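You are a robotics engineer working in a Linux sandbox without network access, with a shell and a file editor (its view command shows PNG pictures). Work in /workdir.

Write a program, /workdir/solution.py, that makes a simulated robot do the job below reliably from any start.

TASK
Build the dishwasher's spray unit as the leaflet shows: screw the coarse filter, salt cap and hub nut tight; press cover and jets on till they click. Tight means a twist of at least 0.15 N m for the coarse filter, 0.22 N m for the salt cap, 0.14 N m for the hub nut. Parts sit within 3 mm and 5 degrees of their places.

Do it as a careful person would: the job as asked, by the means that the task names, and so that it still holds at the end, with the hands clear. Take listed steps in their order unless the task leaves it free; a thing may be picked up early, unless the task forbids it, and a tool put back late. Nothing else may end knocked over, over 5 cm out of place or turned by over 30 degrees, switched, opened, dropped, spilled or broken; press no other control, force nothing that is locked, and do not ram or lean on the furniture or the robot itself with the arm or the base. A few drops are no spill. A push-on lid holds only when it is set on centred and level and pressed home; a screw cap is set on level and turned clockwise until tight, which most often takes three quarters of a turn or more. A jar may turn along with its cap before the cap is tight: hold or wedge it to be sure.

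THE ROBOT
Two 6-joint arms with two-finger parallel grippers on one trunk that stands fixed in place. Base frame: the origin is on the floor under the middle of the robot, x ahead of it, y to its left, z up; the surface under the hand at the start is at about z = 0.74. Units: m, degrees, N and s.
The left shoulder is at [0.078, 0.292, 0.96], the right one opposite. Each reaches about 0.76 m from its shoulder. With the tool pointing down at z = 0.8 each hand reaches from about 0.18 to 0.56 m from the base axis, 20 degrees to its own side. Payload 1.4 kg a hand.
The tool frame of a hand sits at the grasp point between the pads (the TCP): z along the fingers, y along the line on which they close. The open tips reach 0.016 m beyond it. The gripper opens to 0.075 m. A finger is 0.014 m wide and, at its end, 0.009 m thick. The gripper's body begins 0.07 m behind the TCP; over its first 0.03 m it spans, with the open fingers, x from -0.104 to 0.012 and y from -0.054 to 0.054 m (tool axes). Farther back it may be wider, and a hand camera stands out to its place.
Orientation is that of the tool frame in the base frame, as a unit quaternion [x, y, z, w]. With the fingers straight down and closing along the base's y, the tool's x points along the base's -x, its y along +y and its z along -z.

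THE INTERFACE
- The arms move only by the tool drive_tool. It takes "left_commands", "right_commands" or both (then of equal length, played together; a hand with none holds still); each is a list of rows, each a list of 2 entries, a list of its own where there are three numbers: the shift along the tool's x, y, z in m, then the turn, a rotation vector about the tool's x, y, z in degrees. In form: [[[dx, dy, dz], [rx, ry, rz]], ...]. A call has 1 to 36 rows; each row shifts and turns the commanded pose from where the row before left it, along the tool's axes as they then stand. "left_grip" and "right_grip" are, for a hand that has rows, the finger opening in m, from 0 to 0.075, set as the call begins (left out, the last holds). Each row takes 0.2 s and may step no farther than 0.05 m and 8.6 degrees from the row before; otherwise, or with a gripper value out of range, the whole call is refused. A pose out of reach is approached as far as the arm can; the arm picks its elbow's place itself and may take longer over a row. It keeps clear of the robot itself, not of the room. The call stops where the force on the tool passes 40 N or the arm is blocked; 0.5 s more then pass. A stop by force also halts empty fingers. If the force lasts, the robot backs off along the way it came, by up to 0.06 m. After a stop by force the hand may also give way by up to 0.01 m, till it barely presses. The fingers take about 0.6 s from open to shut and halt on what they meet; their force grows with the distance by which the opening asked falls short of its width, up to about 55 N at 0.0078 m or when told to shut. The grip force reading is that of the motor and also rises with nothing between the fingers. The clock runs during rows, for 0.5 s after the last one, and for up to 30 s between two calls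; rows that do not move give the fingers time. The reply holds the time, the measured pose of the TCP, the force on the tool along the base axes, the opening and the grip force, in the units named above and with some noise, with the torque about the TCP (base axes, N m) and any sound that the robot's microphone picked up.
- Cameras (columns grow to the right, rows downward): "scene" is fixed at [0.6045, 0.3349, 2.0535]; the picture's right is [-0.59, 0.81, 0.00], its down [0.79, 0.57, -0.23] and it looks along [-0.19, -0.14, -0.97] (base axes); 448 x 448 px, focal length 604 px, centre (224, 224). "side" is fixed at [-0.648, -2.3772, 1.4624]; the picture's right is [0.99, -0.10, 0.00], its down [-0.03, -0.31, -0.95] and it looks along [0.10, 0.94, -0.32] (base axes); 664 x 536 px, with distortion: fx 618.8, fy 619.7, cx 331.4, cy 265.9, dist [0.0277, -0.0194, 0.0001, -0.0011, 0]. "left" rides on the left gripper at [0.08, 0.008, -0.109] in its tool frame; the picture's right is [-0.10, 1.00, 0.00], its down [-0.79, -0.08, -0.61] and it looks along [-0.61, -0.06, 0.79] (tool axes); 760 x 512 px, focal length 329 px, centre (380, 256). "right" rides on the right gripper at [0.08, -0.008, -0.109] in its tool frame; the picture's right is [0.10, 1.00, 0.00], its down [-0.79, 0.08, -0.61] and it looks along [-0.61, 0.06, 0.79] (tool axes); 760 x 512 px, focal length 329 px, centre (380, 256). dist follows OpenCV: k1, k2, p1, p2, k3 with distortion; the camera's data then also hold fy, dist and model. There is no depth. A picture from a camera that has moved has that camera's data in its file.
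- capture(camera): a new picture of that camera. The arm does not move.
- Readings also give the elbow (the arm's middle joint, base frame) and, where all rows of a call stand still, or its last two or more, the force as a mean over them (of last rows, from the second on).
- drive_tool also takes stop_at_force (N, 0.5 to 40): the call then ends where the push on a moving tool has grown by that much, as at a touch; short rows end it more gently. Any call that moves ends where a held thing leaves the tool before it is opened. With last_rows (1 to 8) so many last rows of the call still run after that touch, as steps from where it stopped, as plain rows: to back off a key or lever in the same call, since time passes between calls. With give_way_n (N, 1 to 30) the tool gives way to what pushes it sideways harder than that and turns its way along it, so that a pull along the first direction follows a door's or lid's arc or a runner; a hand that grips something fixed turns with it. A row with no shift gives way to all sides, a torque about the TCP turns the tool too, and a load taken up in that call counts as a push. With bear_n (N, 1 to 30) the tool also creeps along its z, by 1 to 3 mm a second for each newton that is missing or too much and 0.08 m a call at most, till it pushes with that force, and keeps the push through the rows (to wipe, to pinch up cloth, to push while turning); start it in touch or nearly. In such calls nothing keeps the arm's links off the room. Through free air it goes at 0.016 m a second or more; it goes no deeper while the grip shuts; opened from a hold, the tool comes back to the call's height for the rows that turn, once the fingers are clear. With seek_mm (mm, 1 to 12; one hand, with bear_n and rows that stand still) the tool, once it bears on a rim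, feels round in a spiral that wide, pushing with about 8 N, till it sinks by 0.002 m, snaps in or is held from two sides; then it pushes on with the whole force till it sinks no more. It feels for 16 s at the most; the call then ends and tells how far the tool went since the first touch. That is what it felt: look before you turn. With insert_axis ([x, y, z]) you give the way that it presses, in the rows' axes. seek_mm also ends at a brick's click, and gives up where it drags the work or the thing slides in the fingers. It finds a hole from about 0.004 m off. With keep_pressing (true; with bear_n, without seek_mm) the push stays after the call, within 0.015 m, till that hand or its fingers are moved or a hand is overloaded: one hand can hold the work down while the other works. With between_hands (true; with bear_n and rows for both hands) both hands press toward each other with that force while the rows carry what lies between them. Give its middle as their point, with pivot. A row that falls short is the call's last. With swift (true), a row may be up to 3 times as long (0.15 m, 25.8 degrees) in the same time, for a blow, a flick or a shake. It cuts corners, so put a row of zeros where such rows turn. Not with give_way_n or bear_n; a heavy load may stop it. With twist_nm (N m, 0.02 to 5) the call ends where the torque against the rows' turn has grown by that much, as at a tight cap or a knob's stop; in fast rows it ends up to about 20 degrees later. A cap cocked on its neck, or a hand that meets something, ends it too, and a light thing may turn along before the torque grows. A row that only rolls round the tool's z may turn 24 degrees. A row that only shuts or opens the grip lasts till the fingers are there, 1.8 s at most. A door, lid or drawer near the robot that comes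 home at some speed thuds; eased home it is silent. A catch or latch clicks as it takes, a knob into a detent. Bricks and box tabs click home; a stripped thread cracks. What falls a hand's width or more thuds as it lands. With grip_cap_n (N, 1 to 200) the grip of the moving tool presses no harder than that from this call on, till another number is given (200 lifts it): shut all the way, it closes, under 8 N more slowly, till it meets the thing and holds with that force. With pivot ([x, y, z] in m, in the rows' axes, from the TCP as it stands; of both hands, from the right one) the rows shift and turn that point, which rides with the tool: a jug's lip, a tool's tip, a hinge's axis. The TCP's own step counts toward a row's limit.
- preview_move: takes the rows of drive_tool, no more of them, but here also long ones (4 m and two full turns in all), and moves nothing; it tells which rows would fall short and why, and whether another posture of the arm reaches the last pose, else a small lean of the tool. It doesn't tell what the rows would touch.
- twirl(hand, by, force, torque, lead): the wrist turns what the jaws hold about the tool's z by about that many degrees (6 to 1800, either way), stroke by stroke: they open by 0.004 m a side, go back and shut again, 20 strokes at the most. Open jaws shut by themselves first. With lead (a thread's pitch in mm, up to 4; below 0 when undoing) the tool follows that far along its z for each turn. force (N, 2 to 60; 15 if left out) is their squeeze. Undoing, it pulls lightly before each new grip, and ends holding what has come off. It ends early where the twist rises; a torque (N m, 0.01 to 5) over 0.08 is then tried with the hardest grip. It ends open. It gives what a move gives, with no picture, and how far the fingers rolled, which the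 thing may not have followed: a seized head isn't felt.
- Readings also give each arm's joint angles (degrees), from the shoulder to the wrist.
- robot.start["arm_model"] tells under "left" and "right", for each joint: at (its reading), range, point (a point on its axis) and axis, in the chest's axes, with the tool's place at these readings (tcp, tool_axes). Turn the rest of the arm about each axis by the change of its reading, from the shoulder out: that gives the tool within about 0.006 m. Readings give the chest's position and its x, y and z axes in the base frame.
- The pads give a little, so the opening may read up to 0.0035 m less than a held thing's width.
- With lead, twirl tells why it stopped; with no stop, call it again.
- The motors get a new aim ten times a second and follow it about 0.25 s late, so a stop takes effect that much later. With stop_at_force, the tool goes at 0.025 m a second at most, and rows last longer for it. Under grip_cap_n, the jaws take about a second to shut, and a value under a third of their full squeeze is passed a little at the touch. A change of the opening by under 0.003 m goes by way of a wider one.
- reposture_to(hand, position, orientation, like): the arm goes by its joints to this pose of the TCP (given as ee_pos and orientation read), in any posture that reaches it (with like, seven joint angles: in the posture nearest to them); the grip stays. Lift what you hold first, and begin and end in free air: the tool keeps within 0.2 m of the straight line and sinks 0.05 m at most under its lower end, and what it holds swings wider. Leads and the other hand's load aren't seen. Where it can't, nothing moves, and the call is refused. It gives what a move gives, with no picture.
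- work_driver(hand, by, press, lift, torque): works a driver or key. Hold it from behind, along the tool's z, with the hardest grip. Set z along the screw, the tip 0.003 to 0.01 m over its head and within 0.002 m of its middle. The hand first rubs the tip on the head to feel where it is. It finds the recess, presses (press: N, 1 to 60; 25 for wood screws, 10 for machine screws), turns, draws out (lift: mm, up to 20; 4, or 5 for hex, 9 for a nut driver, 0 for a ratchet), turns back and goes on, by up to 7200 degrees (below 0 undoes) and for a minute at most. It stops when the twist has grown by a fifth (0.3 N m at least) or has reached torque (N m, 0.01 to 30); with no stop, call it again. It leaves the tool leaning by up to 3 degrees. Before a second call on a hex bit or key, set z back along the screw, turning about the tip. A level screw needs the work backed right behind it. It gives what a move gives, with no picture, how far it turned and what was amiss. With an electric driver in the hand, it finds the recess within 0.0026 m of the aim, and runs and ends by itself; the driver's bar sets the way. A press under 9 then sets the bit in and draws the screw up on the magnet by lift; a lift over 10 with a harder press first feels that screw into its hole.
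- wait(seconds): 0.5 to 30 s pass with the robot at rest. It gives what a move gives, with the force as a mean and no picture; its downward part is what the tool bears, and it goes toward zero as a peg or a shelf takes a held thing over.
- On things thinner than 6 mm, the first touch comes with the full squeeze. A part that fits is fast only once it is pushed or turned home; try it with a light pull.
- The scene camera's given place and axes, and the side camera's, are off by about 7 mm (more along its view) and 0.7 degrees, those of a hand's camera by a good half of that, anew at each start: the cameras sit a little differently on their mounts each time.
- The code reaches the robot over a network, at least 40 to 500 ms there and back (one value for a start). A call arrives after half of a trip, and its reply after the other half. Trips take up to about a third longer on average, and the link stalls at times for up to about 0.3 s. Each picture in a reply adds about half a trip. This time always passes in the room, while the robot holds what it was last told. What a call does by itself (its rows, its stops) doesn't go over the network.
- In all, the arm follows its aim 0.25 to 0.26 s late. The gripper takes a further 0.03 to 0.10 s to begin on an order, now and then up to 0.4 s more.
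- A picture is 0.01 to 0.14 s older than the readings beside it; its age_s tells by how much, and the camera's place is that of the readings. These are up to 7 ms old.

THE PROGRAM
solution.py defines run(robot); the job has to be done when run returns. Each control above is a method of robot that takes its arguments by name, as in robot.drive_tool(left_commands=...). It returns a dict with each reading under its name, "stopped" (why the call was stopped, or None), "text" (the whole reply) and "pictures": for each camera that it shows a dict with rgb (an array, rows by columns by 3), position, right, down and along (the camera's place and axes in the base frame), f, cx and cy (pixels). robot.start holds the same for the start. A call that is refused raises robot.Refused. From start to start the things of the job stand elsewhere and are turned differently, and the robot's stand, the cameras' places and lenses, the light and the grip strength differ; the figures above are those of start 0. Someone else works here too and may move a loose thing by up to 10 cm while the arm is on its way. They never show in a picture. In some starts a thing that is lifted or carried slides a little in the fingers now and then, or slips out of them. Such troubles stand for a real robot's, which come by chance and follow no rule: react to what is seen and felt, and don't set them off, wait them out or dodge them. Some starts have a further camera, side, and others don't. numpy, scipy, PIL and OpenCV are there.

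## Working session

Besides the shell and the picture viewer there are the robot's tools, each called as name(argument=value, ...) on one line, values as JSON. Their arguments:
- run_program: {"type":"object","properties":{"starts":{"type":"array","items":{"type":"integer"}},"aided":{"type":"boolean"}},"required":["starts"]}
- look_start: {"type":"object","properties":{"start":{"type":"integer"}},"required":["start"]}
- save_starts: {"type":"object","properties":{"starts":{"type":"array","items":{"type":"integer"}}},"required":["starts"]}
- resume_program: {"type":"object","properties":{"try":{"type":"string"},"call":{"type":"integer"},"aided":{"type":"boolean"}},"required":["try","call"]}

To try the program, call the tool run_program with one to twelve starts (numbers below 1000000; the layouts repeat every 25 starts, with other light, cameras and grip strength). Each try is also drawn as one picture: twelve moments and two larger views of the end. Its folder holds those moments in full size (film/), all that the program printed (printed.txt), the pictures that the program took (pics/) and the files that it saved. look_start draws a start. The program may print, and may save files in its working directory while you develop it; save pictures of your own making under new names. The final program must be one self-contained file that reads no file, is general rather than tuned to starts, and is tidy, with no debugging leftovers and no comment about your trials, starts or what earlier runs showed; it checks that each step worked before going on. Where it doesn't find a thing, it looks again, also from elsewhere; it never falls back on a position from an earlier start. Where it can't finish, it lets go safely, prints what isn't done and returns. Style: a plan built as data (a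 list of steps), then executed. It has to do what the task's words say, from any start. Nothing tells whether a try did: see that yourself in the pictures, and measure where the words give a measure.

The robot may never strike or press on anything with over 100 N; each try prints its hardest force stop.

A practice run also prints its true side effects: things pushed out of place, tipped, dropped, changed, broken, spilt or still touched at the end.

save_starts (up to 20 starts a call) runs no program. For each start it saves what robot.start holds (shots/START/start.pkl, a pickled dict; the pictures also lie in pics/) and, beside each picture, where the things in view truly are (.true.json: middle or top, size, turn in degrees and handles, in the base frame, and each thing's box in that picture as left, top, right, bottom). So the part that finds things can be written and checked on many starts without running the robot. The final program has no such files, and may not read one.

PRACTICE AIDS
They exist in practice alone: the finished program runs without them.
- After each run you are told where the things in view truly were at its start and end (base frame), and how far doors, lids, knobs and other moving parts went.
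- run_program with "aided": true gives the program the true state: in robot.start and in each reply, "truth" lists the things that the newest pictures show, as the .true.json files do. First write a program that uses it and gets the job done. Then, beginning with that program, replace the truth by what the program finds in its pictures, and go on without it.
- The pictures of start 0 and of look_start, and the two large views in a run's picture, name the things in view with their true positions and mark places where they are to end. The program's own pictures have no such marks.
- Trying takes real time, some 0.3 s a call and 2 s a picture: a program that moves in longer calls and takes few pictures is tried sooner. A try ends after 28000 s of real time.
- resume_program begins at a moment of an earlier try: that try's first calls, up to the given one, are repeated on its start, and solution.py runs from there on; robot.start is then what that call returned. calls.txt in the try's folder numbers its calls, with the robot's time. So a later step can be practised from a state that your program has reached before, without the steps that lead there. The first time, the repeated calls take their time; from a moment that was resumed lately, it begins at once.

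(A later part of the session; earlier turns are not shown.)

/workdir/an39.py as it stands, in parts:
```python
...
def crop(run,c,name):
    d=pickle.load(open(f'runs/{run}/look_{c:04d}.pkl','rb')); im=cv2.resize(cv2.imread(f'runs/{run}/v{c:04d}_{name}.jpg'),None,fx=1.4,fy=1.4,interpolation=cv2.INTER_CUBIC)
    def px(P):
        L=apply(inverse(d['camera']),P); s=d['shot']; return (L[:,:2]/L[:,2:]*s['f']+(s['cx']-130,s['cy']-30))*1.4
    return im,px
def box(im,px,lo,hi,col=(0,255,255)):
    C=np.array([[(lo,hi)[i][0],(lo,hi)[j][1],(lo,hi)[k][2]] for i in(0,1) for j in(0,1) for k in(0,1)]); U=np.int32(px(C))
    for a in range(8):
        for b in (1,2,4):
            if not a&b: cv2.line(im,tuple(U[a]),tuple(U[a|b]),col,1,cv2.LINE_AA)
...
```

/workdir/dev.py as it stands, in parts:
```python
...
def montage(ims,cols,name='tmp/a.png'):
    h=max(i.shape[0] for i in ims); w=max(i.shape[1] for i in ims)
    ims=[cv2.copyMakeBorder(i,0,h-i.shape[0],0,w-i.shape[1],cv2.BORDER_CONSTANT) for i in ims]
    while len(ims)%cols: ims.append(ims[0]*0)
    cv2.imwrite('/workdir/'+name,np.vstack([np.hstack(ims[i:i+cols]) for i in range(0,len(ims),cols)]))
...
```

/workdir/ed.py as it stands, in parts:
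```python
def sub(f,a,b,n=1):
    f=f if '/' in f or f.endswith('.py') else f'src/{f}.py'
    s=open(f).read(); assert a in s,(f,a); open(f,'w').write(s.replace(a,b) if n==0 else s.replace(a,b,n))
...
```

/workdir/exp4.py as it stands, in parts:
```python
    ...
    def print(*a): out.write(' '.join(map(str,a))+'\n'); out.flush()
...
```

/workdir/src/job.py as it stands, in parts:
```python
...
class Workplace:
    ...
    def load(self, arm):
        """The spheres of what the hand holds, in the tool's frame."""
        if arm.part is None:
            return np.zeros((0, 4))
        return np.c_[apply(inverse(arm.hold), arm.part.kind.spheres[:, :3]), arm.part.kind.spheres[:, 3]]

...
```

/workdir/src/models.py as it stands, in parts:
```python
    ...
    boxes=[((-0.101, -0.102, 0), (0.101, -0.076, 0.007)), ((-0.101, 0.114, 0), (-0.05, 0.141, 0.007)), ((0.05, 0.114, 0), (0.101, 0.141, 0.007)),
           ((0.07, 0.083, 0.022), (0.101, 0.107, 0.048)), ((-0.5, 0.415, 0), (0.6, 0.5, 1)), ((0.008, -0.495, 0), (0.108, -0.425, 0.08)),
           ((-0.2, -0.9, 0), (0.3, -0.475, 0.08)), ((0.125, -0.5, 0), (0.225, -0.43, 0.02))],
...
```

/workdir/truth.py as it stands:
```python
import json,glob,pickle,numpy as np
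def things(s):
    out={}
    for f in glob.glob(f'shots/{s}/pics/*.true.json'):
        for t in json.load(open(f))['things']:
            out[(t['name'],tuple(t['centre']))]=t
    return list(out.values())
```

```bash
cd /workdir; cat src/mount.py src/main.py src/devhooks.py
```

```text
# ---------------------------------------------------------------- the plan

@dataclass(frozen=True)
class Step:
    """A part goes on a base, at a point of it. The heights are those of the part's foot in the base's frame."""
    action: str          # lay, press or screw a part; or make_room, or align
    part: str = ""
    xy: tuple = (0, 0)
    clear: float = 0.0   # above this nothing is in its way
    entry: float = 0.0   # here it meets the close fit
    seat: float = 0.0    # here it is home
    slack: float = 0.0   # it is surely in the fit when it is no higher than this over its seat
    yaws: tuple = ()
    torque: float = 0.0
    pitch: float = 0.0
    base: str = "tub"

    def __str__(self):
        return f"{self.action.replace('_', ' ')} {self.part or self.base}"


PLAN = [
    Step("lay", "drain valve", DRAIN, FLOOR, FLOOR, 0.041, 0.006),
    Step("press", "pump cover", DRAIN, 0.063, 0.063, 0.055, 0.006),
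    Step("lay", "mesh plate", (0, 0.050), POST_TOP, SHOULDER, DECK, 0.0035, yaws=(-90,)),
    Step("make_room", base="on the bench"),
    Step("lay", "fine filter", SUMP, 0.079, 0.079, 0.020, 0.012),
    Step("screw", "coarse filter", SUMP, 0.086, 0.086, 0.0455, 0.007, torque=0.15, pitch=0.004),
    Step("lay", "salt seal", NECK, NECK_TOP, NECK_TOP, DECK, 0.008),
    Step("screw", "salt cap", NECK, NECK_TOP, NECK_TOP, 0.080, 0.011, torque=0.22, pitch=0.003),
    Step("lay", "bearing washer", (0, 0), POST_TOP, POST_TOP, SHOULDER, 0.010),
    Step("lay", "spray arm", (0, 0), POST_TOP, POST_TOP, 0.104, 0.008, yaws=(90, -90)),
    Step("screw", "hub nut", (0, 0), POST_TOP, POST_TOP, 0.120, 0.013, torque=0.14, pitch=0.002),
    Step("align", base="spray arm"),
    *(Step("press", jet, (end * peg, 0), PEG_TOP, PEG_TOP, BLADE_TOP, 0.003, base="spray arm")
      for jet, peg in zip(("orange jet", "white jet"), PEGS) for end in (1, -1)),
    Step("align", base="spray arm")]
MOUNTS = [step for step in PLAN if step.part]


# ---------------------------------------------------------------- mounting

class Job(Hands):
    """Carries out the steps of the plan."""

    def __init__(self, robot):
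        super().__init__(robot)
        self.placed = {}   # the part that sits in each step's fit

    def base(self, step):
        """The shape and pose of what a step's part goes on."""
        if step.base == "tub":
            return TUB, pose()
        earlier = next(other for other in MOUNTS if other.part == step.base)
        return KINDS[step.base].shape, self.placed[earlier].pose if earlier in self.placed else self.seats(earlier)[0]

    def seats(self, step):
        turns = pose(rotation=turn(Z, np.array(step.yaws, float))) if step.yaws else YAWS
        return self.base(step)[1] @ pose((*step.xy, step.seat)) @ turns

    def around(self, step, part):
        """The things that will stand around a part when its step has come."""
        earlier = [other for other in MOUNTS[:MOUNTS.index(step)] if other.part != step.part and other not in self.placed]
        gone = [other for before in earlier for other in self.scene.named(before.part)]
        return self.scene.things(part, *gone) + [(KINDS[other.part].shape, self.seats(other)[0]) for other in earlier]

    def mounts(self, step, part, seats=None):
        """The ways in which a hand can hold a part to mount it, the best first."""
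        seats, things = shifted(self.seats(step) if seats is None else seats, 0.003 * Z), self.around(step, part)
        swings = (0,) if not step.pitch else (195,) if part.kind.period else (195, 150, 110, 70)
        carries = holds(self.arms, [grip for grip in part.kind.grips if grip.mounts], (0, 10) if step.pitch else (0, 10, -10, 20, 34, 43), swings, 1 / 55)
        return cheapest(carries, lambda carry: leaving(carry, seats, step.clear - step.seat + 0.012, things), 40)

    def make_room(self, _):
        """Moves each part now that would be hard to take by the time of its step."""
        cup = self.scene.named(CUP)[0]
        self.survey([part for part in self.scene.parts if part.loose])
        for step in {step.part: step for step in MOUNTS if step not in self.placed}.values():
            for part in (part for part in self.scene.named(step.part) if part.pose is not None):
                later = self.around(step, part)
                then = ease_of(self.arms, part, later)
                now = ease_of(self.arms, part, self.scene.things(part)) if then > 12 else then

                def uses():
                    return rakings(self.arms, cup, part, self.scene.things(part, cup), self.around(step, part))
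                if now > 22 and part.kind.radius < 0.02 and cup.pose is not None and uses():
                    self.rake(cup, part, uses)
                elif now < then - 4:
                    fetch = relay(part, fetches_of(self.arms, part, self.scene.things(part)), self.mounts(step, part), self.scene.things(part), later)
                    if fetch.arm:
                        self.pick(part, fetch)
                        self.lay_aside(fetch.arm, fetch.target)

    def refit(self, picture, step, others):
        """The pose of a step's base as this picture shows it, or None. Keeps track of the spray arm, which spins freely."""
        shape, at = self.base(step)
        doubt, others = spread(1, (0.3, 0.3, 0.2 if shape is TUB else 2)), [thing for thing in others if thing[0] is not shape]
        fit = picture.fit(shape, at, doubt, others, reach=4)
        if shape is not TUB and not fit.good(0.75, 40):
            starts = at @ pose(rotation=turn(Z, np.arange(-90, 90, 1.5)))
            start = max(starts, key=lambda at: picture.sweep(shape, at, 3, others)[0] * min(len(picture.edges(shape, at, others)[0]), 80))
            fit = picture.fit(shape, start, doubt, others, reach=4)
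        note("base %.2f %d" % (fit.share, fit.count), mm(fit.pose, at))
        if not fit.good(0.7, 40):
            return at if shape is TUB else None
        if shape is not TUB:
            self.scene.named(step.base)[0].pose = pose(at[:3, 3], turn(Z, heading(fit.pose)))
        return fit.pose

    def present(self, arm, step, target):
        """Brings the held part to just over its fit, by what the camera shows of both. Returns its seat."""
        seat = inverse(self.base(step)[1]) @ shifted(target, -0.003 * Z)
        for _ in range(3):
            over = shifted(self.base(step)[1] @ seat, (step.clear - step.seat + 0.012) * Z)
            self.travel(arm, over @ arm.hold)
            picture = self.check_hold(arm)
            base = self.refit(picture, step, self.scene.things() + [(arm.part.kind.shape, arm.held)])
            if base is not None and np.linalg.norm((base @ seat - arm.held)[:2, 3]) < 0.012:
                break
        else:
            raise Failure("its place is not to be seen")
        snap("over", picture, [(arm.part.kind.shape, arm.held), (self.base(step)[0], base)], 1, (130, 30, 630, 380))
        seat = base @ seat
        for height, tolerance in (step.clear, 0.002), (step.entry, 0.0004):
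            goal = shifted(seat, (height - step.seat + 0.0025) * Z) @ arm.hold
            arm.go(goal, 0.005, stop_at_force=8) if arm.miss(goal) > 0.002 else None
            arm.settle(goal, tolerance)
        note("presented", mm(arm.held, seat))
        return seat

    def lower(self, arm, step, seat):
        """Lowers the held part into its fit, and feels for the opening wherever it stays short."""
        def gap():
            return arm.held[2, 3] - seat[2, 3]
        sought = 0
        for force in 8, 12, 12, 12, 12, 12:
            before = gap()
            arm.push(max(before, 0), force)
            note("lowered", force, said(arm.reply), mm(arm.held, seat), arm.force)
            self.check_grip(arm)
            if gap() < (0.002 if step.action == "lay" else step.slack) or before - gap() < 0.001 and gap() < step.slack:
                return
            if before - gap() < 0.001:
                if sought == 2:
                    break
                sought += 1
                arm.call([STILL] * 3, bear_n=10, seek_mm=2 + 2 * sought, insert_axis=(-arm.tool[2, :3]).tolist())
                note("sought", said(arm.reply), mm(arm.held, seat), arm.force)
                arm.relax()
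        if gap() > step.slack:
            raise Failure("it does not go into its fit")

    def press(self, arm):
        """Presses the held part on till it clicks."""
        for force in 15, 20, 25, 30:
            if not clicked(arm.sounds):
                arm.push(0.004, force)
                note("pressed", force, said(arm.reply), arm.force)
        if not clicked(arm.sounds):
            raise Failure("it does not click")

    def stroke(self, arm, degrees, pace, bear=0.0, **options):
        """Turns the held part clockwise, with the command that much lower. Returns how far, and whether it was stopped."""
        before, angles = heading(arm.tool), np.linspace(0, degrees, int(abs(degrees) / pace) + 2)[1:]
        tools = pose(arm.held[:3, 3], turn(Z, -angles)) @ pose(-arm.held[:3, 3]) @ arm.tool
        stopped = arm.follow(arm.aim(shifted(tools, -np.minimum(0.002 * np.arange(1, len(angles) + 1), bear)[:, None] * Z)), **options)
        self.check_grip(arm)
        return (before - heading(arm.tool) + 20) % 360 - 20, bool(stopped)

    def regrip(self, arm, degrees, foot):
        """Lets go of a part on its thread and takes it again with the hand turned back."""
        arm.relax()
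        held, lift = pose(foot, turn(Z, heading(arm.held))), 0.016 * bool(arm.part.kind.period) * Z
        arm.call([STILL], arm.grip.opening)
        ways = shifted(held, lift) @ pose(rotation=turn(Z, degrees * eased(degrees, 8)[:, 0])) @ arm.hold
        arm.go(shifted(held, lift) @ arm.hold, 0.008)
        arm.follow(arm.aim(ways))
        if lift.any():
            arm.settle(ways[-1], 0.001, 4)
            arm.go(shifted(ways[-1], -lift), 0.005, stop_at_force=8)
        arm.settle(shifted(ways[-1], -lift), 0.001, 4)
        arm.call([STILL], 0)
        self.check_grip(arm)

    def screw(self, arm, step, seat, swing):
        """Runs the held part down its thread in long strokes, and goes on in small steps till the twist is well over the one asked."""
        period, rise = arm.part.kind.period, np.clip(arm.held[2, 3] - seat[2, 3], 0, step.slack)
        done, total, snug, twists = 0.0, 0.0, False, []
        arm.call([STILL], 0, grip_cap_n=200)
        for _ in range(150):
            if done > swing - 12:
                self.regrip(arm, period or done, seat[:3, 3] + max(0.001, rise - step.pitch * total / 360) * Z)
                done -= period or done
                note("regripped", arm.width, mm(arm.held, seat))
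            if snug:
                went = self.stroke(arm, 2, 1.1)[0]
                twists.append(arm.twist)
                snug = len(twists) < 4 or max(twists[-2:]) > 0.13
            else:
                went, snug = self.stroke(arm, swing - done, 6, 0.005, twist_nm=0.12)
                snug, twists = snug or arm.twist > 0.2, []
            done, total = done + went, total + went
            note("turned %.0f" % total, snug, mm(arm.held, seat)[:3], arm.force, arm.reply[arm.hand + "_moment"], arm.sounds)
            if len(twists) > 1 and min(twists[-2:]) > step.torque + 0.17:
                return
            if total > 360 * (step.slack / step.pitch + 1):
                break
        raise Failure("it does not get tight")

    def sighted(self, picture, step, part):
        """Where a picture shows a part that was put in its fit, or None."""
        seat = inverse(self.base(step)[1]) @ part.pose
        base = self.refit(picture, step, self.scene.things())
        if base is None:
            return None
        part.pose = self.base(step)[1] @ seat
        doubt = spread((2, 2, 4 if step.pitch else 2), (1, 1, 3 * bool(part.kind.period)))
        fit = picture.fit(part.kind.shape, base @ seat, doubt, self.scene.things(part), reach=12 if step.pitch else 6)
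        note("mounted %.2f %d" % (fit.share, fit.count), mm(fit.pose, base @ seat))
        snap("done", picture, [(part.kind.shape, fit.pose), (self.base(step)[0], base)], 1, (130, 30, 630, 380))
        return self.base(step)[1] @ inverse(base) @ fit.pose if fit.good(0.45) else None

    def inspect(self, arm, step, part):
        """Where a part sits in its fit. If it shows neither from here nor from two other sides, it is taken for lost."""
        for yaws in None, range(0, 360, 15), range(-60, 61, 15):
            view = yaws and self.facing(arm, part.pose[:3, 3], 0.1 if yaws.start else 0.13, yaws, part)
            if view is not None:
                self.travel(arm, view)
            found = self.sighted(self.picture(arm, self.look(arm)), step, part)
            if found is not None:
                return found
        part.pose, part.loose = None, True
        del self.placed[step]
        raise Failure("it has not stayed in its place")

    def insert(self, step):
        """Fetches a part for a step and lowers it into its fit. Returns the carry and the part's seat."""
        parts = [part for part in self.scene.named(step.part) if part.loose]
        self.survey(parts)
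        parts = [part for part in parts if part.pose is not None]
        if not parts:
            raise Failure("it is nowhere to be seen")
        part = min(parts, key=lambda part: np.linalg.norm(part.pose[:3, 3] - self.seats(step)[0, :3, 3]))
        carry = self.fetch(part, lambda: self.mounts(step, part))
        seat = self.present(carry.arm, step, carry.target)
        carry.arm.sounds.clear()
        self.lower(carry.arm, step, seat)
        if step.action == "press":
            self.press(carry.arm)
        self.placed[step], part.pose = part, pose(apply(self.base(step)[1], (*step.xy, step.seat)), turn(Z, heading(seat)))
        return carry, seat

    def retake(self, step, part):
        """Grips a part again that sits on its thread. Returns the carry and the part's seat."""
        seat = part.pose
        found = self.inspect(min(self.arms, key=lambda arm: arm.parked), step, part)
        carries = self.mounts(step, part, pose(seat[None, :3, 3], found[:3, :3]) if part.kind.period else None)
        if not carries:
            raise Failure("no hand can take it again")
        part.pose = pose((*seat[:2, 3], found[2, 3]), carries[0].target[:3, :3])
        try:
            self.hover(part, carries[0])
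            self.close_on(part, carries[0])
        finally:
            part.pose = seat
        return carries[0], seat

    def mount(self, step):
        if step not in self.placed or step.pitch:
            carry, seat = self.retake(step, self.placed[step]) if step in self.placed else self.insert(step)
            try:
                if step.pitch:
                    self.screw(carry.arm, step, seat, carry.swing)
            finally:
                if step.pitch:
                    self.placed[step].pose[:3, :3] = turn(Z, heading(carry.arm.held))
                self.release(carry.arm)
        part = self.placed[step]
        found = self.inspect(min(self.arms, key=lambda arm: arm.parked), step, part)
        if found[2, 3] > part.pose[2, 3] + 0.004:
            raise Failure("it does not sit home")

    def align(self, step):
        """Turns the spray arm on its post till it lies along the tub."""
        part = self.scene.named(step.base)[0]
        for _ in range(6):
            before, things = heading(part.pose), self.scene.things(part)
            carries = cheapest(holds(self.arms, part.kind.grips[:1], (0, 10, 20), (wrap(before - 90, 180),)), lambda carry: leaving(carry, part.pose[None], 0.05, things))
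            if not carries:
                break
            arm = carries[0].arm
            self.hover(part, carries[0])
            if self.refit(self.picture(arm, self.look(arm)), step, self.scene.things()) is None:
                continue
            error = wrap(heading(part.pose) - 90, 180)
            note("align", error)
            if abs(error) < 1.5:
                return
            if abs(wrap(heading(part.pose) - before)) < 10:
                self.close_on(part, carries[0])
                self.stroke(arm, error, 3)
                arm.settle(pose(part.pose[:3, 3], turn(Z, heading(part.pose) - error)) @ arm.hold, 0.0005, 4)
                part.pose = pose(part.pose[:3, 3], turn(Z, heading(arm.held)))
                self.release(arm)
        raise Failure("it does not lie along the tub")

    def recover(self, arm):
        """Frees a hand after a mishap."""
        arm.relax()
        part = arm.part
        if part in self.placed.values():
            self.release(arm)
        elif part and arm.gripping:
            arm.go(shifted(arm.tool, 0.06 * Z), 0.008, stop_at_force=15)
            self.put_down(arm)
        elif part:
            part.pose, part.loose, arm.part = None, True, None
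        if arm.tool[2, 3] < 0.15:
            arm.go(arm.tool @ pose(-0.04 * Z), 0.01, stop_at_force=15)

    def do(self, step):
        """Carries out a step, and tries again after a mishap."""
        for left in reversed(range(6)):
            try:
                for arm in self.arms if left < 5 else ():
                    self.recover(arm)
                return self.mount(step) if step.part else getattr(self, step.action)(step)
            except Failure as failure:
                note("FAILURE", step, failure)
                if not left and step.action != "make_room":
                    raise

    def withdraw(self):
        """Sets down whatever the hands still hold and takes them clear of the work."""
        for action, arm in product((self.recover, self.park), self.arms):
            try:
                action(arm)
            except (Failure, self.robot.Refused) as trouble:
                print(f"The {arm.hand} hand could not withdraw: {trouble}.")


def clicked(sounds):
    """Whether the last thing heard of a catch was that it took."""
    return [sound for sound in sounds if sound in ("snap", "click", "pop")][-1:] in (["snap"], ["click"])


def run(robot):
    job, open_steps = Job(robot), list(PLAN)
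    try:
        job.survey(job.scene.parts, job.calibrate())
        while open_steps:
            job.do(open_steps[0])
            del open_steps[0]
        print("The spray unit is built.")
    except (Failure, robot.Refused) as trouble:
        print(f"Gave up at '{open_steps[0]}': {trouble}.")
        print("Not done:", ", ".join(str(step) for step in open_steps if step.part or step is PLAN[-1]))
    job.withdraw()


# ---------------------------------------------------------------- development only
import os, pickle, time
np.set_printoptions(precision=2, suppress=True, linewidth=200)
_dev = {"calls": 0, "out": None, "t": 0}
def note(*a):
    if _dev["out"] is None: _dev["out"] = open("notes.txt", "w")
    _dev["out"].write(f"[{_dev['calls']} {_dev['t']:.0f}s] " + " ".join(map(str, a)) + "\n"); _dev["out"].flush()
def mm(T, B=None):
    return np.round(difference(T, pose() if B is None else B) * ([1000] * 3 + [57.3] * 3), 1)
class Counting:
    def __init__(self, robot, start): self._r, self.start, self.Refused = robot, start, robot.Refused
    def __getattr__(self, name):
        def call(**k):
            _dev["calls"] += 1
            r = getattr(self._r, name)(**k); _dev["t"] = r.get("time_s", _dev["t"]); _dev["last"] = r
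            if r.get("stopped") and "as much as" not in r["stopped"] and "amount asked" not in r["stopped"]: note("STOP", r["stopped"])
            return r
        return call
def checkpoint(w, tag):
    st = dict(start=w.robot.start, calls=_dev["calls"], tag=tag, place=w.calibration.place, parts=[{k: v for k, v in vars(p).items() if k != "kind"} for p in w.scene.parts],
              arms=[dict(errors=a.errors, leaning=a.leaning, mount_offsets=a.mount_offsets, hold=a.hold, parked=a.parked, grip=vars(a.grip) if hasattr(a,"grip") else None) for a in w.arms],
              held=[w.scene.parts.index(a.part) if a.part else None for a in w.arms], sightings=[w.calibration.sightings[a] for a in w.arms])
    st["start"] = {k: ({n: {q: u for q, u in p.items() if q != "rgb"} for n, p in v.items()} if k == "pictures" else v) for k, v in st["start"].items()}
    pickle.dump(st, open(f"state_{_dev['calls']:04d}.pkl", "wb")); note("checkpoint", tag)
def begin(robot, cls):
    """-> workplace, tag of the checkpoint resumed from (None for a fresh start)"""
    if robot.start["time_s"] < 0.01: return cls(Counting(robot, robot.start)), None
    st = pickle.load(open(open("/workdir/tmp/resume.txt").read().strip(), "rb")); _dev["calls"] = st["calls"]
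    w = cls(Counting(robot, st["start"])); w.calibration.place = st["place"]; w.scene.fixed[3] = TRUNK, inverse(w.calibration.tub)
    for p, d in zip(w.scene.parts, st["parts"]): vars(p).update(d)
    for a, d, h, s in zip(w.arms, st["arms"], st["held"], st["sightings"]):
        vars(a).update(d); a.grip = d.get("grip") and Grip(**d["grip"]); a.calibrate(a.errors, w.calibration.tub); a.part = None if h is None else w.scene.parts[h]; w.calibration.sightings[a] = s
    r = w.robot.wait(seconds=0.5)
    for a in w.arms: a.read(r)
    return w, st["tag"]
def snap(name, picture, items, z=2, box=(180, 60, 580, 380)):
    im = cv2.resize(np.clip(picture.rgb[:, :, ::-1], 0, 255).astype('uint8'), None, fx=z, fy=z, interpolation=cv2.INTER_CUBIC)
    for k, (shape, at) in enumerate(items):
        for u in picture.edges(shape, at, [o for o in items if o[1] is not at])[2]: cv2.circle(im, np.int32(((u + .5) * z - .5) * 16), 12, [(0, 255, 0), (255, 0, 255), (0, 255, 255)][k % 3], -1, cv2.LINE_AA, 4)
    cv2.imwrite(f"v{_dev['calls']:04d}_{name}.jpg", im[box[1] * z:box[3] * z, box[0] * z:box[2] * z], [1, 90])
def said(r):
    return [l[:150] for l in r["text"].splitlines() if not l.startswith(("left", "right", "chest", "time_s", "head pan"))]
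_look = Workplace.look
def _logged(self, arm, *a, **k):
    shot = _look(self, arm, *a, **k)
    pickle.dump(dict(shot={n: v for n, v in shot.items() if n != "rgb"}, camera=arm.tool @ arm.mount(), mount=arm.mount(), width=arm.width, tub=self.calibration.tub, hand=arm.hand, sum=int(shot["rgb"].sum()),
                     poses=[p.pose for p in self.scene.parts], loose=[p.loose for p in self.scene.parts], held=self.scene.parts.index(arm.part) if arm.part else None, hold=arm.hold), open(f"look_{_dev['calls']:04d}.pkl", "wb"))
    return shot
Workplace.look = _logged
```

```bash
cd /workdir; cat an39.py; cat an32.py; cat wp.py; cat wpa.sh; cat ed.py; cat nt.sh; cat f.sh; cat mv.py; ls runs | tail -20; ls shots/5 shots/5/pics
```

```text
from dev import *
def crop(run,c,name):
    d=pickle.load(open(f'runs/{run}/look_{c:04d}.pkl','rb')); im=cv2.resize(cv2.imread(f'runs/{run}/v{c:04d}_{name}.jpg'),None,fx=1.4,fy=1.4,interpolation=cv2.INTER_CUBIC)
    def px(P):
        L=apply(inverse(d['camera']),P); s=d['shot']; return (L[:,:2]/L[:,2:]*s['f']+(s['cx']-130,s['cy']-30))*1.4
    return im,px
def box(im,px,lo,hi,col=(0,255,255)):
    C=np.array([[(lo,hi)[i][0],(lo,hi)[j][1],(lo,hi)[k][2]] for i in(0,1) for j in(0,1) for k in(0,1)]); U=np.int32(px(C))
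    for a in range(8):
        for b in (1,2,4):
            if not a&b: cv2.line(im,tuple(U[a]),tuple(U[a|b]),col,1,cv2.LINE_AA)
if __name__=='__main__':
    ims=[]
    for c in (78,101):
        im,px=crop('033_start5',c,'at')
        for lo,hi in FIXTURES.boxes[:4]: box(im,px,lo,hi)
        ims.append(im)
    montage(ims,2)
from wp import *
def state(run,s,calls):
    w=job(s)
    for c in calls:
        d=pickle.load(open(f'runs/{run}/look_{c:04d}.pkl','rb')); tub=d['tub']; w.calibration.place=np.r_[tub[:2,3],heading(tub)]
        for a in w.arms: a.calibrate(a.errors,tub)
        w.scene.fixed[3]=TRUNK,inverse(tub)
        for p,T,l in zip(w.scene.parts,d['poses'],d['loose']): p.pose,p.loose=T,l
        arm=w.arms[d['hand']=='right']; arm.joints=arm.aim(d['camera']@inverse(d['mount'])); arm.width=d['width']
        if d['held'] is not None: arm.part,arm.hold=w.scene.parts[d['held']],d['hold']
    return w,arm
def why(w,arm,T):
    sp=np.vstack([hand_spheres(arm.width),w.load(arm)])
    return [(k,round(gaps(T[None],sp,[t],-1).min()*1000),int(gaps(T[None],sp,[t],-1).argmin())) for k,t in enumerate(w.obstacles(arm)) if gaps(T[None],sp,[t],-1).min()<.02]
if __name__=='__main__':
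  for run,s,calls in (('032_start4',4,(4,17)),('032_start22',22,(7,3)),('032_start3',3,looks('032_start3')[-3:])):
    w,arm=state(run,s,calls); goal=inverse(w.calibration.tub) @ pose((0.24, arm.side * 0.365, 1.03), attitude(arm.side * 20, 0))
    print(run,arm.hand,mm(arm.tool),arm.joints,why(w,arm,arm.tool),why(w,arm,goal),mm(w.arms[1].tool))
    print([ (round(T[2,3],2),why(w,arm,T)) for T in arm.true(arm.sweep(arm.tool,goal,.06))])
from an8 import *
def note(*a): pass
import dev; dev.note=note
def job(s):
    r=R(); r.start=pickle.load(open(f'shots/{s}/start.pkl','rb')); tub,parts=layout(s)
    if tub is None: tub=pose((.41,.185,.74),turn(Z,float(TUB19)))
    w=Job(r); w.calibration.place=np.r_[tub[:2,3],heading(tub)]
    for a in w.arms: a.calibrate(a.errors,tub)
    S=w.scene=Scene(inverse(tub))
    for n,T in parts:
        free=[p for p in S.named(n) if p.pose is None]
        if free: free[0].pose=inverse(tub)@T
    return w
TUB19=-0.4
def draw_top(w,title='',sc=700,tools=()):
    tub=w.calibration.tub; im=np.full((int(.55*sc),int(1.1*sc),3),235,np.uint8)
    def px(P): return np.c_[(.55-P[...,1].ravel())*sc,(.65-P[...,0].ravel())*sc]
    cv2.rectangle(im,tuple(np.int32(px(np.array([.168,.43,0]))[0])),tuple(np.int32(px(np.array([0,-.43,0]))[0])),(90,90,90),-1)
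    for shape,at in w.scene.things():
        if shape is TRUNK: continue
        T=tub@at; col=(0,0,0)
        for p in w.scene.parts:
            if p.pose is at: col={'orange jet':(0,120,255),'drain valve':(0,0,255),'salt cap':(0,160,0),'hub nut':(255,0,0),'fine filter':(255,120,0),'white jet':(200,0,200),'pump cover':(200,0,200)}.get(p.kind.name,(80,80,80))
        for lo,hi in shape.boxes:
            P=apply(T,[(lo[0],lo[1],0),(hi[0],lo[1],0),(hi[0],hi[1],0),(lo[0],hi[1],0)]); cv2.polylines(im,[np.int32(px(P))],True,col,1,cv2.LINE_AA)
        for x,y,_,r,lo,hi in shape.tubes: cv2.circle(im,tuple(np.int32(px(apply(T,(x,y,0)))[0])),int(r*sc+.5),col,1 if r>.017 else -1,cv2.LINE_AA)
    return cv2.putText(im,title,(4,18),0,.6,(0,0,200),2)
def tag(c,direct,step=None): return '%s%.0f'%(c.arm.hand[0].upper() if direct else c.arm.hand[0],c.cost)+('r%d'%c.grip.roll if c.grip.roll else '')+('t%.0f'%np.degrees(np.arccos(-c.hold[2,2])) if c.hold[2,2]>-.9 or c.swing and c.hold[2,2]>-.99 else '')+('s%d'%c.swing if 0<c.swing<195 else '')+('P' if c.grip in BLADE_GRIPS else '')+('W' if c.grip.width==.038 else '')+('a' if c.grip.xy==(0.003,0) else '')
def pk(w,part,c): row.append('>'+part.kind.name.split()[0]+':'+tag(c,False)); c.arm.part=part
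def la(w,arm,target): arm.part.pose=target; arm.part=None
def rk(w,cup,part,uses):
    c=w.fetch(cup,uses); c.arm.part=None; row.append('RAKE %s %s '%(np.round(part.pose[:2,3]*1000),np.round(c.target[:,:2,3]*1000).tolist())); part.pose=trailing(c.target[:,:3,3],part); cup.pose=None; c.arm.part,c.arm.grip,c.arm.hold=cup,c.grip,c.hold; w.put_down(c.arm)
row=[]
Job.pick=pk; Job.lay_aside=la; Job.rake=rk; Job.survey=lambda *a:None
if __name__=='__main__':
  for s in map(int,sys.argv[1:]):
    w=job(s); row=[]; t=time.process_time()
    for p in w.scene.parts:
        if p.pose is None and p.kind.grips: p.pose=pose((.15,-.33,0))
    for step in PLAN:
        if step.action=='make_room': row.append('['); w.make_room(step); row.append(']')
        if not step.part: continue
        parts=[p for p in w.scene.named(step.part) if p.loose and p.pose is not None]
        part=min(parts,key=lambda part: np.linalg.norm(part.pose[:3,3]-w.seats(step)[0,:3,3]))
        try:
            c=w.fetch(part,lambda:w.mounts(step,part)); row.pop()
            if len(tag(c,True))>2: row.append(step.part.split()[0]+':'+tag(c,True))
        except Failure as f: row.append('FAIL '+step.part+str(np.round(part.pose[:2,3]*1000)))
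        part.pose,part.loose,w.placed[step]=w.seats(step)[0],False,part
    print(s,'%.0fs'%(time.process_time()-t),' '.join(row),flush=True)
(python3 wp.py $(seq 0 12) > tmp/w0.txt 2>&1 &  python3 wp.py $(seq 13 24) > tmp/w1.txt 2>&1; wait); cat tmp/w0.txt tmp/w1.txt
def sub(f,a,b,n=1):
    f=f if '/' in f or f.endswith('.py') else f'src/{f}.py'
    s=open(f).read(); assert a in s,(f,a); open(f,'w').write(s.replace(a,b) if n==0 else s.replace(a,b,n))
def between(f,a,b,new):
    f=f if '/' in f or f.endswith('.py') else f'src/{f}.py'
    s=open(f).read(); i=s.index(a); j=s.index(b,i) if b else len(s); open(f,'w').write(s[:i]+new+s[j:])
#!/bin/bash
sed 's/stopped in row \([0-9]*\) ([a-z]* hand): the force on the tool changed by as much as was asked[^]"]*/F\1/g' /workdir/runs/$1/notes.txt | cut -c1-${2:-260}
f () 
{ 
    bash nt.sh $1 210 | awk -F'[][ ]' -v a=$2 -v b=$3 '$2>=a && $2<=b' | grep -v "^\[[0-9]* [0-9]*s\] \(down\|shut\|lifted\|located\|survey\|look\)" | sed 's/Grip(.*roll=\([-0-9]*\))/r\1/' | cut -c1-170
}
g () 
{ 
    bash nt.sh $1 210 | awk -F'[][ ]' -v a=$2 -v b=$3 '$2>=a && $2<=b' | grep -v "^\[[0-9]* [0-9]*s\] \(survey\|look\)" | sed 's/Grip(.*roll=\([-0-9]*\))/r\1/' | cut -c1-170
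}
import sys,glob,cv2,numpy as np
# mv.py RUN cols zoom call... : montage of dev pictures
run,c,z=sys.argv[1],int(sys.argv[2]),float(sys.argv[3]); fs=[f for k in sys.argv[4:] for f in sorted(glob.glob(f'/workdir/runs/{run}/v{int(k.split("_")[0]):04d}_{k.split("_")[1] if "_" in k else ""}*.jpg'))]
ims=[cv2.putText(cv2.resize(cv2.imread(f),None,fx=z,fy=z,interpolation=cv2.INTER_CUBIC),f.split('/')[-1][:-4],(4,16),0,.55,(0,255,255),1) for f in fs]
h=max(i.shape[0] for i in ims); w=max(i.shape[1] for i in ims); ims=[cv2.copyMakeBorder(i,0,h-i.shape[0],0,w-i.shape[1],0) for i in ims]
while len(ims)%c: ims.append(ims[0]*0)
cv2.imwrite('/workdir/tmp/a.png',np.vstack([np.hstack(ims[i:i+c]) for i in range(0,len(ims),c)]))
029_start19
030_start13
030_start14
031_start4
032_start10
032_start16
032_start21
032_start22
032_start3
032_start4
032_start5
032_start9
033_start16
033_start2
033_start21
033_start22
033_start24
033_start4
033_start5
033_start9
shots/5:
pics
start.pkl

shots/5/pics:
000_left.json
000_left.png
000_left.true.json
000_right.json
000_right.png
000_right.true.json
000_scene.json
000_scene.png
000_scene.true.json
000_side.json
000_side.png
000_side.true.json
```

```bash
cd /workdir; cat dev.py; cat an8.py | head -40; cat > an40.py <<'E'
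from an39 import *
ims=[]
for c in (78,101):
    im,px=crop('033_start5',c,'at')
    box(im,px,(0.075,0.036,0.022),(0.101,0.060,0.048),(255,0,255))
    ims.append(im)
montage(ims,2)
E
python3 an40.py; ls runs/033_start5/*.jpg
```

```text
import os; os.environ['OMP_NUM_THREADS']=os.environ['OPENBLAS_NUM_THREADS']='1'
import pickle,sys,glob,time
for _m in open('/workdir/src/ORDER').read().split(): exec(compile(open(f'/workdir/src/{_m}.py').read(),f'src/{_m}.py','exec'))
np.set_printoptions(precision=2,suppress=True,linewidth=200)
def read(pic): return pose(pic['position'],Rotation.from_matrix(np.array([pic['right'],pic['down'],pic['along']]).T).as_matrix())
def MOUNT(h):
    s=1 if h=='left' else -1
    return pose((.08,s*.00786,-.109),Rotation.from_matrix([[-s*.0974,-.787,-.6092],[.99525,-s*.0772,-s*.0594],[0,-.6121,.7908]]).as_matrix())
def canvas(pic,z=1,gain=1): return cv2.resize(np.clip(pic.rgb[:,:,::-1]*gain,0,255).astype('uint8'),None,fx=z,fy=z,interpolation=cv2.INTER_CUBIC)
def draw(im,pic,shape,at,others=(),col=(0,255,0),z=1,masked=True):
    for u in pic.edges(shape,at,others,masked)[2]: cv2.circle(im,np.int32(((u+.5)*z-.5)*16),12,col,-1,cv2.LINE_AA,4)
def montage(ims,cols,name='tmp/a.png'):
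    h=max(i.shape[0] for i in ims); w=max(i.shape[1] for i in ims)
    ims=[cv2.copyMakeBorder(i,0,h-i.shape[0],0,w-i.shape[1],cv2.BORDER_CONSTANT) for i in ims]
    while len(ims)%cols: ims.append(ims[0]*0)
    cv2.imwrite('/workdir/'+name,np.vstack([np.hstack(ims[i:i+cols]) for i in range(0,len(ims),cols)]))
from truth import things as _things
def layout(s):
    """true poses: tub, list of (name, pose)"""
    T={}
    for k in (s%25,s%25+25):
        for t in _things(k): T[t['name'],tuple(t['centre'])]=t
    T=list(T.values()); T=[t for i,t in enumerate(T) if not any(u['name']==t['name'] and np.linalg.norm(np.subtract(u['centre'],t['centre']))<.005 for u in T[:i])]
    P=lambda t:pose((*t['centre'][:2],t['foot_top_z'][0]),turn(Z,float(t['yaw'])))
    c=[t for t in T if t['name']=='crumb catcher']
    tub=P(c[0])@pose((-.41,.05,0),turn(Z,90.)) if c else None
    return tub,[(t['name'],P(t)) for t in T]
cv2.setNumThreads(1)
_sums={}
def relook(run,call):
    """-> picture, scene, record of a logged look"""
    d=pickle.load(open(f'/workdir/runs/{run}/look_{call:04d}.pkl','rb'))
    if run not in _sums: _sums[run]={int(cv2.imread(f).sum()):f for f in glob.glob(f'/workdir/runs/{run}/pics/*t.png')}
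    d['shot']['rgb']=cv2.imread(_sums[run][d['sum']])[:,:,::-1]
    S=Scene(inverse(d['tub']))
    for p,T,l in zip(S.parts,d['poses'],d['loose']): p.pose,p.loose=T,l
    d['tool']=d['camera']@inverse(d['mount'])
    return Picture(d['shot'],d['camera'],d['mount'],d['width']),S,d
def looks(run): return sorted(int(f[-8:-4]) for f in glob.glob(f'/workdir/runs/{run}/look_*.pkl'))
def mm(T,B=None): return np.round(difference(T,pose() if B is None else B)*([1000]*3+[57.3]*3),1)
from dev import *

class R: pass
def setup(s):
    r=R(); r.start=pickle.load(open(f'shots/{s}/start.pkl','rb')); tub,parts=layout(s)
    if tub is None: return None
    arms=[Arm(r,h) for h in('left','right')]
    for a in arms: a.calibrate(a.errors,tub)
    S=Scene(inverse(tub))
    for n,T in parts:
        free=[p for p in S.named(n) if p.pose is None]
        if free: free[0].pose=inverse(tub)@T
    return arms,S
if __name__=='__main__':
  for s in range(25):
    x=setup(s)
    if x is None: continue
    arms,S=x; row=[]; t=time.process_time()
    for p in S.parts:
        if p.pose is None or not p.kind.grips: continue
        o=[]
        for a in arms:
            for gi,g in enumerate(p.kind.grips):
                places=p.pose@YAWS if not g.yaws else p.pose[None]
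                for tilt in(0,-10,-20,10,20,30,40):
                    for yaw in g.yaws or(0,):
                        for aside in(0,.004):
                            c=pick_costs(a,p.kind,places,g,hold_for(g,yaw,tilt,aside),S.things()).min(); o.append((c+abs(tilt)/10+aside*500+gi,a.hand[0],tilt,gi,aside))
        c=min(o)
        if c[0]>5 or c[2]: row.append('%s %.0f %s t%d g%d a%d'%(p.kind.name.split()[0],c[0],c[1],c[2],c[3],c[4]*1000))
    print(s,'%.0fs'%(time.process_time()-t),'; '.join(row),flush=True)
runs/033_start5/v0036_at.jpg
runs/033_start5/v0054_held.jpg
runs/033_start5/v0054_over.jpg
runs/033_start5/v0073_done.jpg
runs/033_start5/v0078_at.jpg
runs/033_start5/v0101_at.jpg
runs/033_start5/v0114_at.jpg
runs/033_start5/v0129_at.jpg
runs/033_start5/v0150_at.jpg
runs/033_start5/v0169_held.jpg
runs/033_start5/v0177_at.jpg
runs/033_start5/v0193_held.jpg
runs/033_start5/v0193_over.jpg
runs/033_start5/v0201_done.jpg
runs/033_start5/v0206_at.jpg
runs/033_start5/v0220_held.jpg
runs/033_start5/v0220_over.jpg
runs/033_start5/v0234_done.jpg
runs/033_start5/v0241_at.jpg
runs/033_start5/v0254_held.jpg
runs/033_start5/v0262_at.jpg
runs/033_start5/v0273_held.jpg
runs/033_start5/v0282_at.jpg
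runs/033_start5/v0294_held.jpg
runs/033_start5/v0294_over.jpg
runs/033_start5/v0302_done.jpg
runs/033_start5/v0305_at.jpg
runs/033_start5/v0320_held.jpg
runs/033_start5/v0328_at.jpg
runs/033_start5/v0339_held.jpg
runs/033_start5/v0339_over.jpg
runs/033_start5/v0368_done.jpg
runs/033_start5/v0376_at.jpg
runs/033_start5/v0391_held.jpg
runs/033_start5/v0391_over.jpg
runs/033_start5/v0411_done.jpg
runs/033_start5/v0414_done.jpg
runs/033_start5/v0416_done.jpg
runs/033_start5/v0418_done.jpg
runs/033_start5/v0420_done.jpg
runs/033_start5/v0422_done.jpg
```

View /workdir/tmp/a.png

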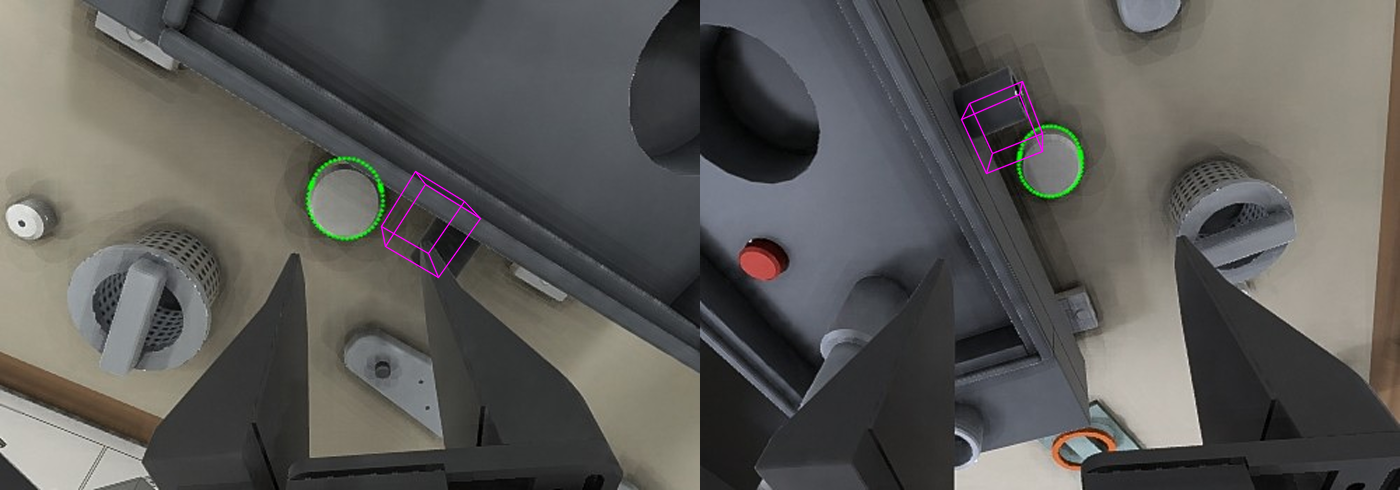

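```bash
cd /workdir; cat > an40.py <<'E'
from an39 import *
ims=[]
def cyl(im,px,y,z,r,x0,x1,col=(255,0,255)):
    a=np.linspace(0,6.3,24)
    for x in (x0,x1): cv2.polylines(im,[np.int32(px(np.c_[np.full(24,x),y+r*np.cos(a),z+r*np.sin(a)]))],True,col,1,cv2.LINE_AA)
y,z,r,x1=[float(a)/1000 for a in sys.argv[1:5]]
for run in sorted(glob.glob('runs/03[23]_start*')):
  for f in sorted(glob.glob(run+'/v*_at.jpg')):
    c=int(f[-11:-7])
    try: im,px=crop(run[5:],c,'at')
    except Exception: continue
    d=pickle.load(open(f'{run}/look_{c:04d}.pkl','rb')); e=d['camera'][:3,3]
    u=px(np.array([[.09,y,z]]))[0]
    if 70<u[0]<630 and 70<u[1]<260 and e[0]>.09 and np.linalg.norm(e-(.09,y,z))<.25:
        cyl(im,px,y,z,r,.075,x1); u=np.int32(u); ims.append(cv2.resize(np.clip(im[u[1]-70:u[1]+70,u[0]-70:u[0]+70]*1.5,0,255).astype('uint8'),None,fx=2,fy=2,interpolation=cv2.INTER_CUBIC))
print(len(ims)); montage(ims[:15],5)
E
python3 an40.py 60 35 11 100
```

```text
4
```

View /workdir/tmp/a.png

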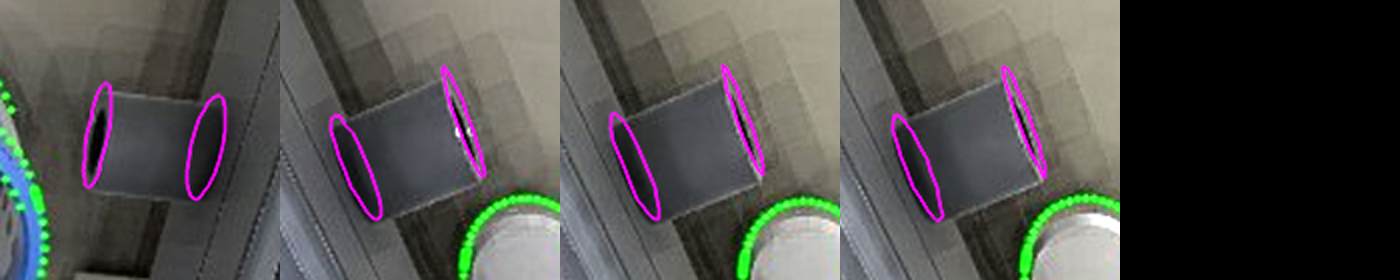

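```bash
cd /workdir; python3 - <<'E'
from ed import *
sub('models','((0.07, 0.083, 0.022), (0.101, 0.107, 0.048))','((0.07, 0.049, 0.024), (0.100, 0.071, 0.046))')
E
. f.sh; f 033_start5 368 430 | head -50; echo; grep -n "=====\|FAIL\|survey\|rake" runs/033_start16/notes.txt | sed 's/Grip(.*roll=\([-0-9]*\))/r\1/' | cut -c1-170
```

```text
[368 862s] base 0.89 207 [-1.  -0.2 -0.2  0.  -0.  -0. ]
[368 862s] mounted 0.97 100 [ 0.6  0.1  0.8  0.1 -0.2  1.3]
[368 862s] ===== salt seal 3.5 right r0 tilt 0 0 [  44.2 -208.1   14.     0.    -0.   -24. ] [  0. -78.  78.]
[391 907s] in hand 0.91 79 / 0.97 84 [-0.3  0.1 -0.3 -0.4 -1.   0. ] [-0.5  0.1  0.  -0.7 -1.6  0. ]
[391 907s] base 0.96 164 [-0.3 -0.1 -0.2  0.  -0.   0.1]
[400 919s] presented [ 0.  -0.  20.7  0.1  0.1  0.1]
[401 922s] lowered 8 ['stops so far: 3, the hardest at 43 N', "F8"] [-0.7 -0.5 17.2 -0.1  0.2  0.1] [2.7, 3.1, -0.5]
[402 925s] lowered 12 ['stops so far: 3, the hardest at 43 N', "F11"] [-0.6 -0.3 10.1  0.7  0.   0.1] [-1.5, -1.4, -1.1]
[403 928s] lowered 12 ['stops so far: 3, the hardest at 43 N', "F10"] [-0.3 -0.3  9.7  0.6  0.2  0.3] [-0.4, -1.6, 0.1]
[404 946s] sought ['the right tool went since the first touch: [0.0003, -0.0002, -0.0021]', 'stops so far: 3, the hardest at 43 N'] [0.1 0.7 5.9 0.  0.5 0.6] [-2.5, -5.7,
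[406 950s] lowered 12 ['stops so far: 3, the hardest at 43 N', "F8"] [ 0.1 -0.2  7.4 -0.1  0.4  0.6] [0.6, 2.3, 0.6]
[411 956s] base 0.91 201 [ 0.5 -0.6 -0.1  0.1 -0.  -0. ]
[411 956s] mounted 0.62 32 [ 0.1 -0.3  7.  -0.  -0.2 -0. ]
[411 956s] FAILURE lay salt seal it does not sit home
[414 962s] base 0.94 213 [ 0.8 -1.  -0.4  0.1 -0.  -0.1]
[414 962s] mounted 0.71 37 [ 0.3 -0.5  7.1 -0.4 -0.3 -0. ]
[414 962s] FAILURE lay salt seal it does not sit home
[416 965s] base 0.95 215 [ 0.6 -0.9 -0.3  0.   0.  -0.1]
[416 965s] mounted 0.75 39 [ 0.3 -0.4  7.1 -0.5 -0.3  0. ]
[416 965s] FAILURE lay salt seal it does not sit home
[418 968s] base 0.95 214 [ 0.5 -0.7 -0.3  0.1 -0.  -0.1]
[418 968s] mounted 0.77 40 [ 0.3 -0.5  7.3 -0.6 -0.3 -0. ]
[418 968s] FAILURE lay salt seal it does not sit home
[420 971s] base 0.94 213 [ 0.4 -0.5 -0.1  0.1  0.1 -0.1]
[420 971s] mounted 0.81 42 [ 0.2 -0.5  7.6 -0.7 -0.3  0. ]
[420 971s] FAILURE lay salt seal it does not sit home
[422 974s] base 0.95 218 [ 0.4 -0.5 -0.1  0.1  0.  -0.1]
[422 974s] mounted 0.81 42 [ 0.2 -0.4  7.6 -0.7 -0.3  0. ]
[422 974s] FAILURE lay salt seal it does not sit home

9:[27 73s] survey right ['salt cap', 'white jet']
11:[33 88s] survey left ['salt cap', 'white jet']
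13:[37 96s] survey left ['salt cap', 'white jet']
15:[40 103s] survey left ['salt cap']
17:[43 113s] survey left ['salt cap']
19:[47 128s] survey left ['salt cap']
21:[53 147s] survey right ['salt cap']
23:[56 156s] survey right ['salt cap']
25:[62 168s] survey left ['salt cap']
27:[65 177s] survey left ['salt cap']
29:[70 191s] survey left ['salt cap']
31:[73 196s] survey left []
32:[73 196s] ===== drain valve 17.4 right r0 tilt 39 0 [ 185.  -169.1    0.     0.    -0.    24. ] [-110.  -40.    0.]
41:[102 249s] ===== drain valve 5.9 left r0 tilt 0 0 [-109.4  -38.2    0.    -0.    -0.  -137.6] [-36.  40.  44.]
57:[132 347s] FAILURE lay drain valve it does not go into its fit
61:[143 370s] ===== drain valve 5.5 left r0 tilt 0 0 [-110.8  258.7    0.     0.     0.    17.9] [-36.  40.  44.]
79:[178 428s] ===== pump cover 25.6 right r15 tilt 43 0 [ 215.7 -226.8    0.    -0.    -0.    24. ] [  77. -360.    0.]
88:[202 477s] ===== pump cover 27.5 right r0 tilt 34 0 [  79.3 -359.7    0.     0.     0.    -6.1] [-36.  40.  58.]
105:[246 570s] FAILURE press pump cover it does not click
109:[258 596s] ===== pump cover 27.5 right r0 tilt 34 0 [  98.7 -339.4    0.     0.     0.     5.9] [-36.  40.  58.]
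124:[292 649s] ===== mesh plate 7.7 left r0 tilt 0 0 [ 59.9 287.    0.    0.   -0.   87.3] [ 0. 50. 78.]
138:[338 739s] ===== fine filter 20.7 left r7 tilt 43 0 [ 121.5 -238.5    0.     0.    -0.   -48. ] [-51. 280.   0.]
147:[364 803s] ===== fine filter 4.1 left r0 tilt 0 0 [-34.9 284.    0.    0.    0.   18.5] [ 0. 95. 23.]
162:[400 858s] ===== coarse filter 6.5 left r0 tilt 10 195 [ -60.5 -207.3    0.    -0.    -0.   173. ] [ 0. 95. 48.]
183:[461 962s] ===== salt seal 6.3 right r0 tilt 10 0 [  31.9 -187.9   14.     0.    -0.   -78. ] [  0. -78.  78.]
200:[497 1058s] FAILURE lay salt seal it does not go into its fit
204:[509 1093s] ===== salt seal 8.7 right r0 tilt 10 0 [ 105.9 -340.4    0.     0.     0.   120.2] [  0. -78.  78.]
221:[544 1156s] FAILURE screw salt cap no hand can bring it to its place
222:[545 1161s] FAILURE screw salt cap no hand can bring it to its place
223:[545 1161s] FAILURE screw salt cap no hand can bring it to its place
224:[545 1161s] FAILURE screw salt cap no hand can bring it to its place
225:[545 1161s] FAILURE screw salt cap no hand can bring it to its place
226:[545 1161s] FAILURE screw salt cap no hand can bring it to its place
```

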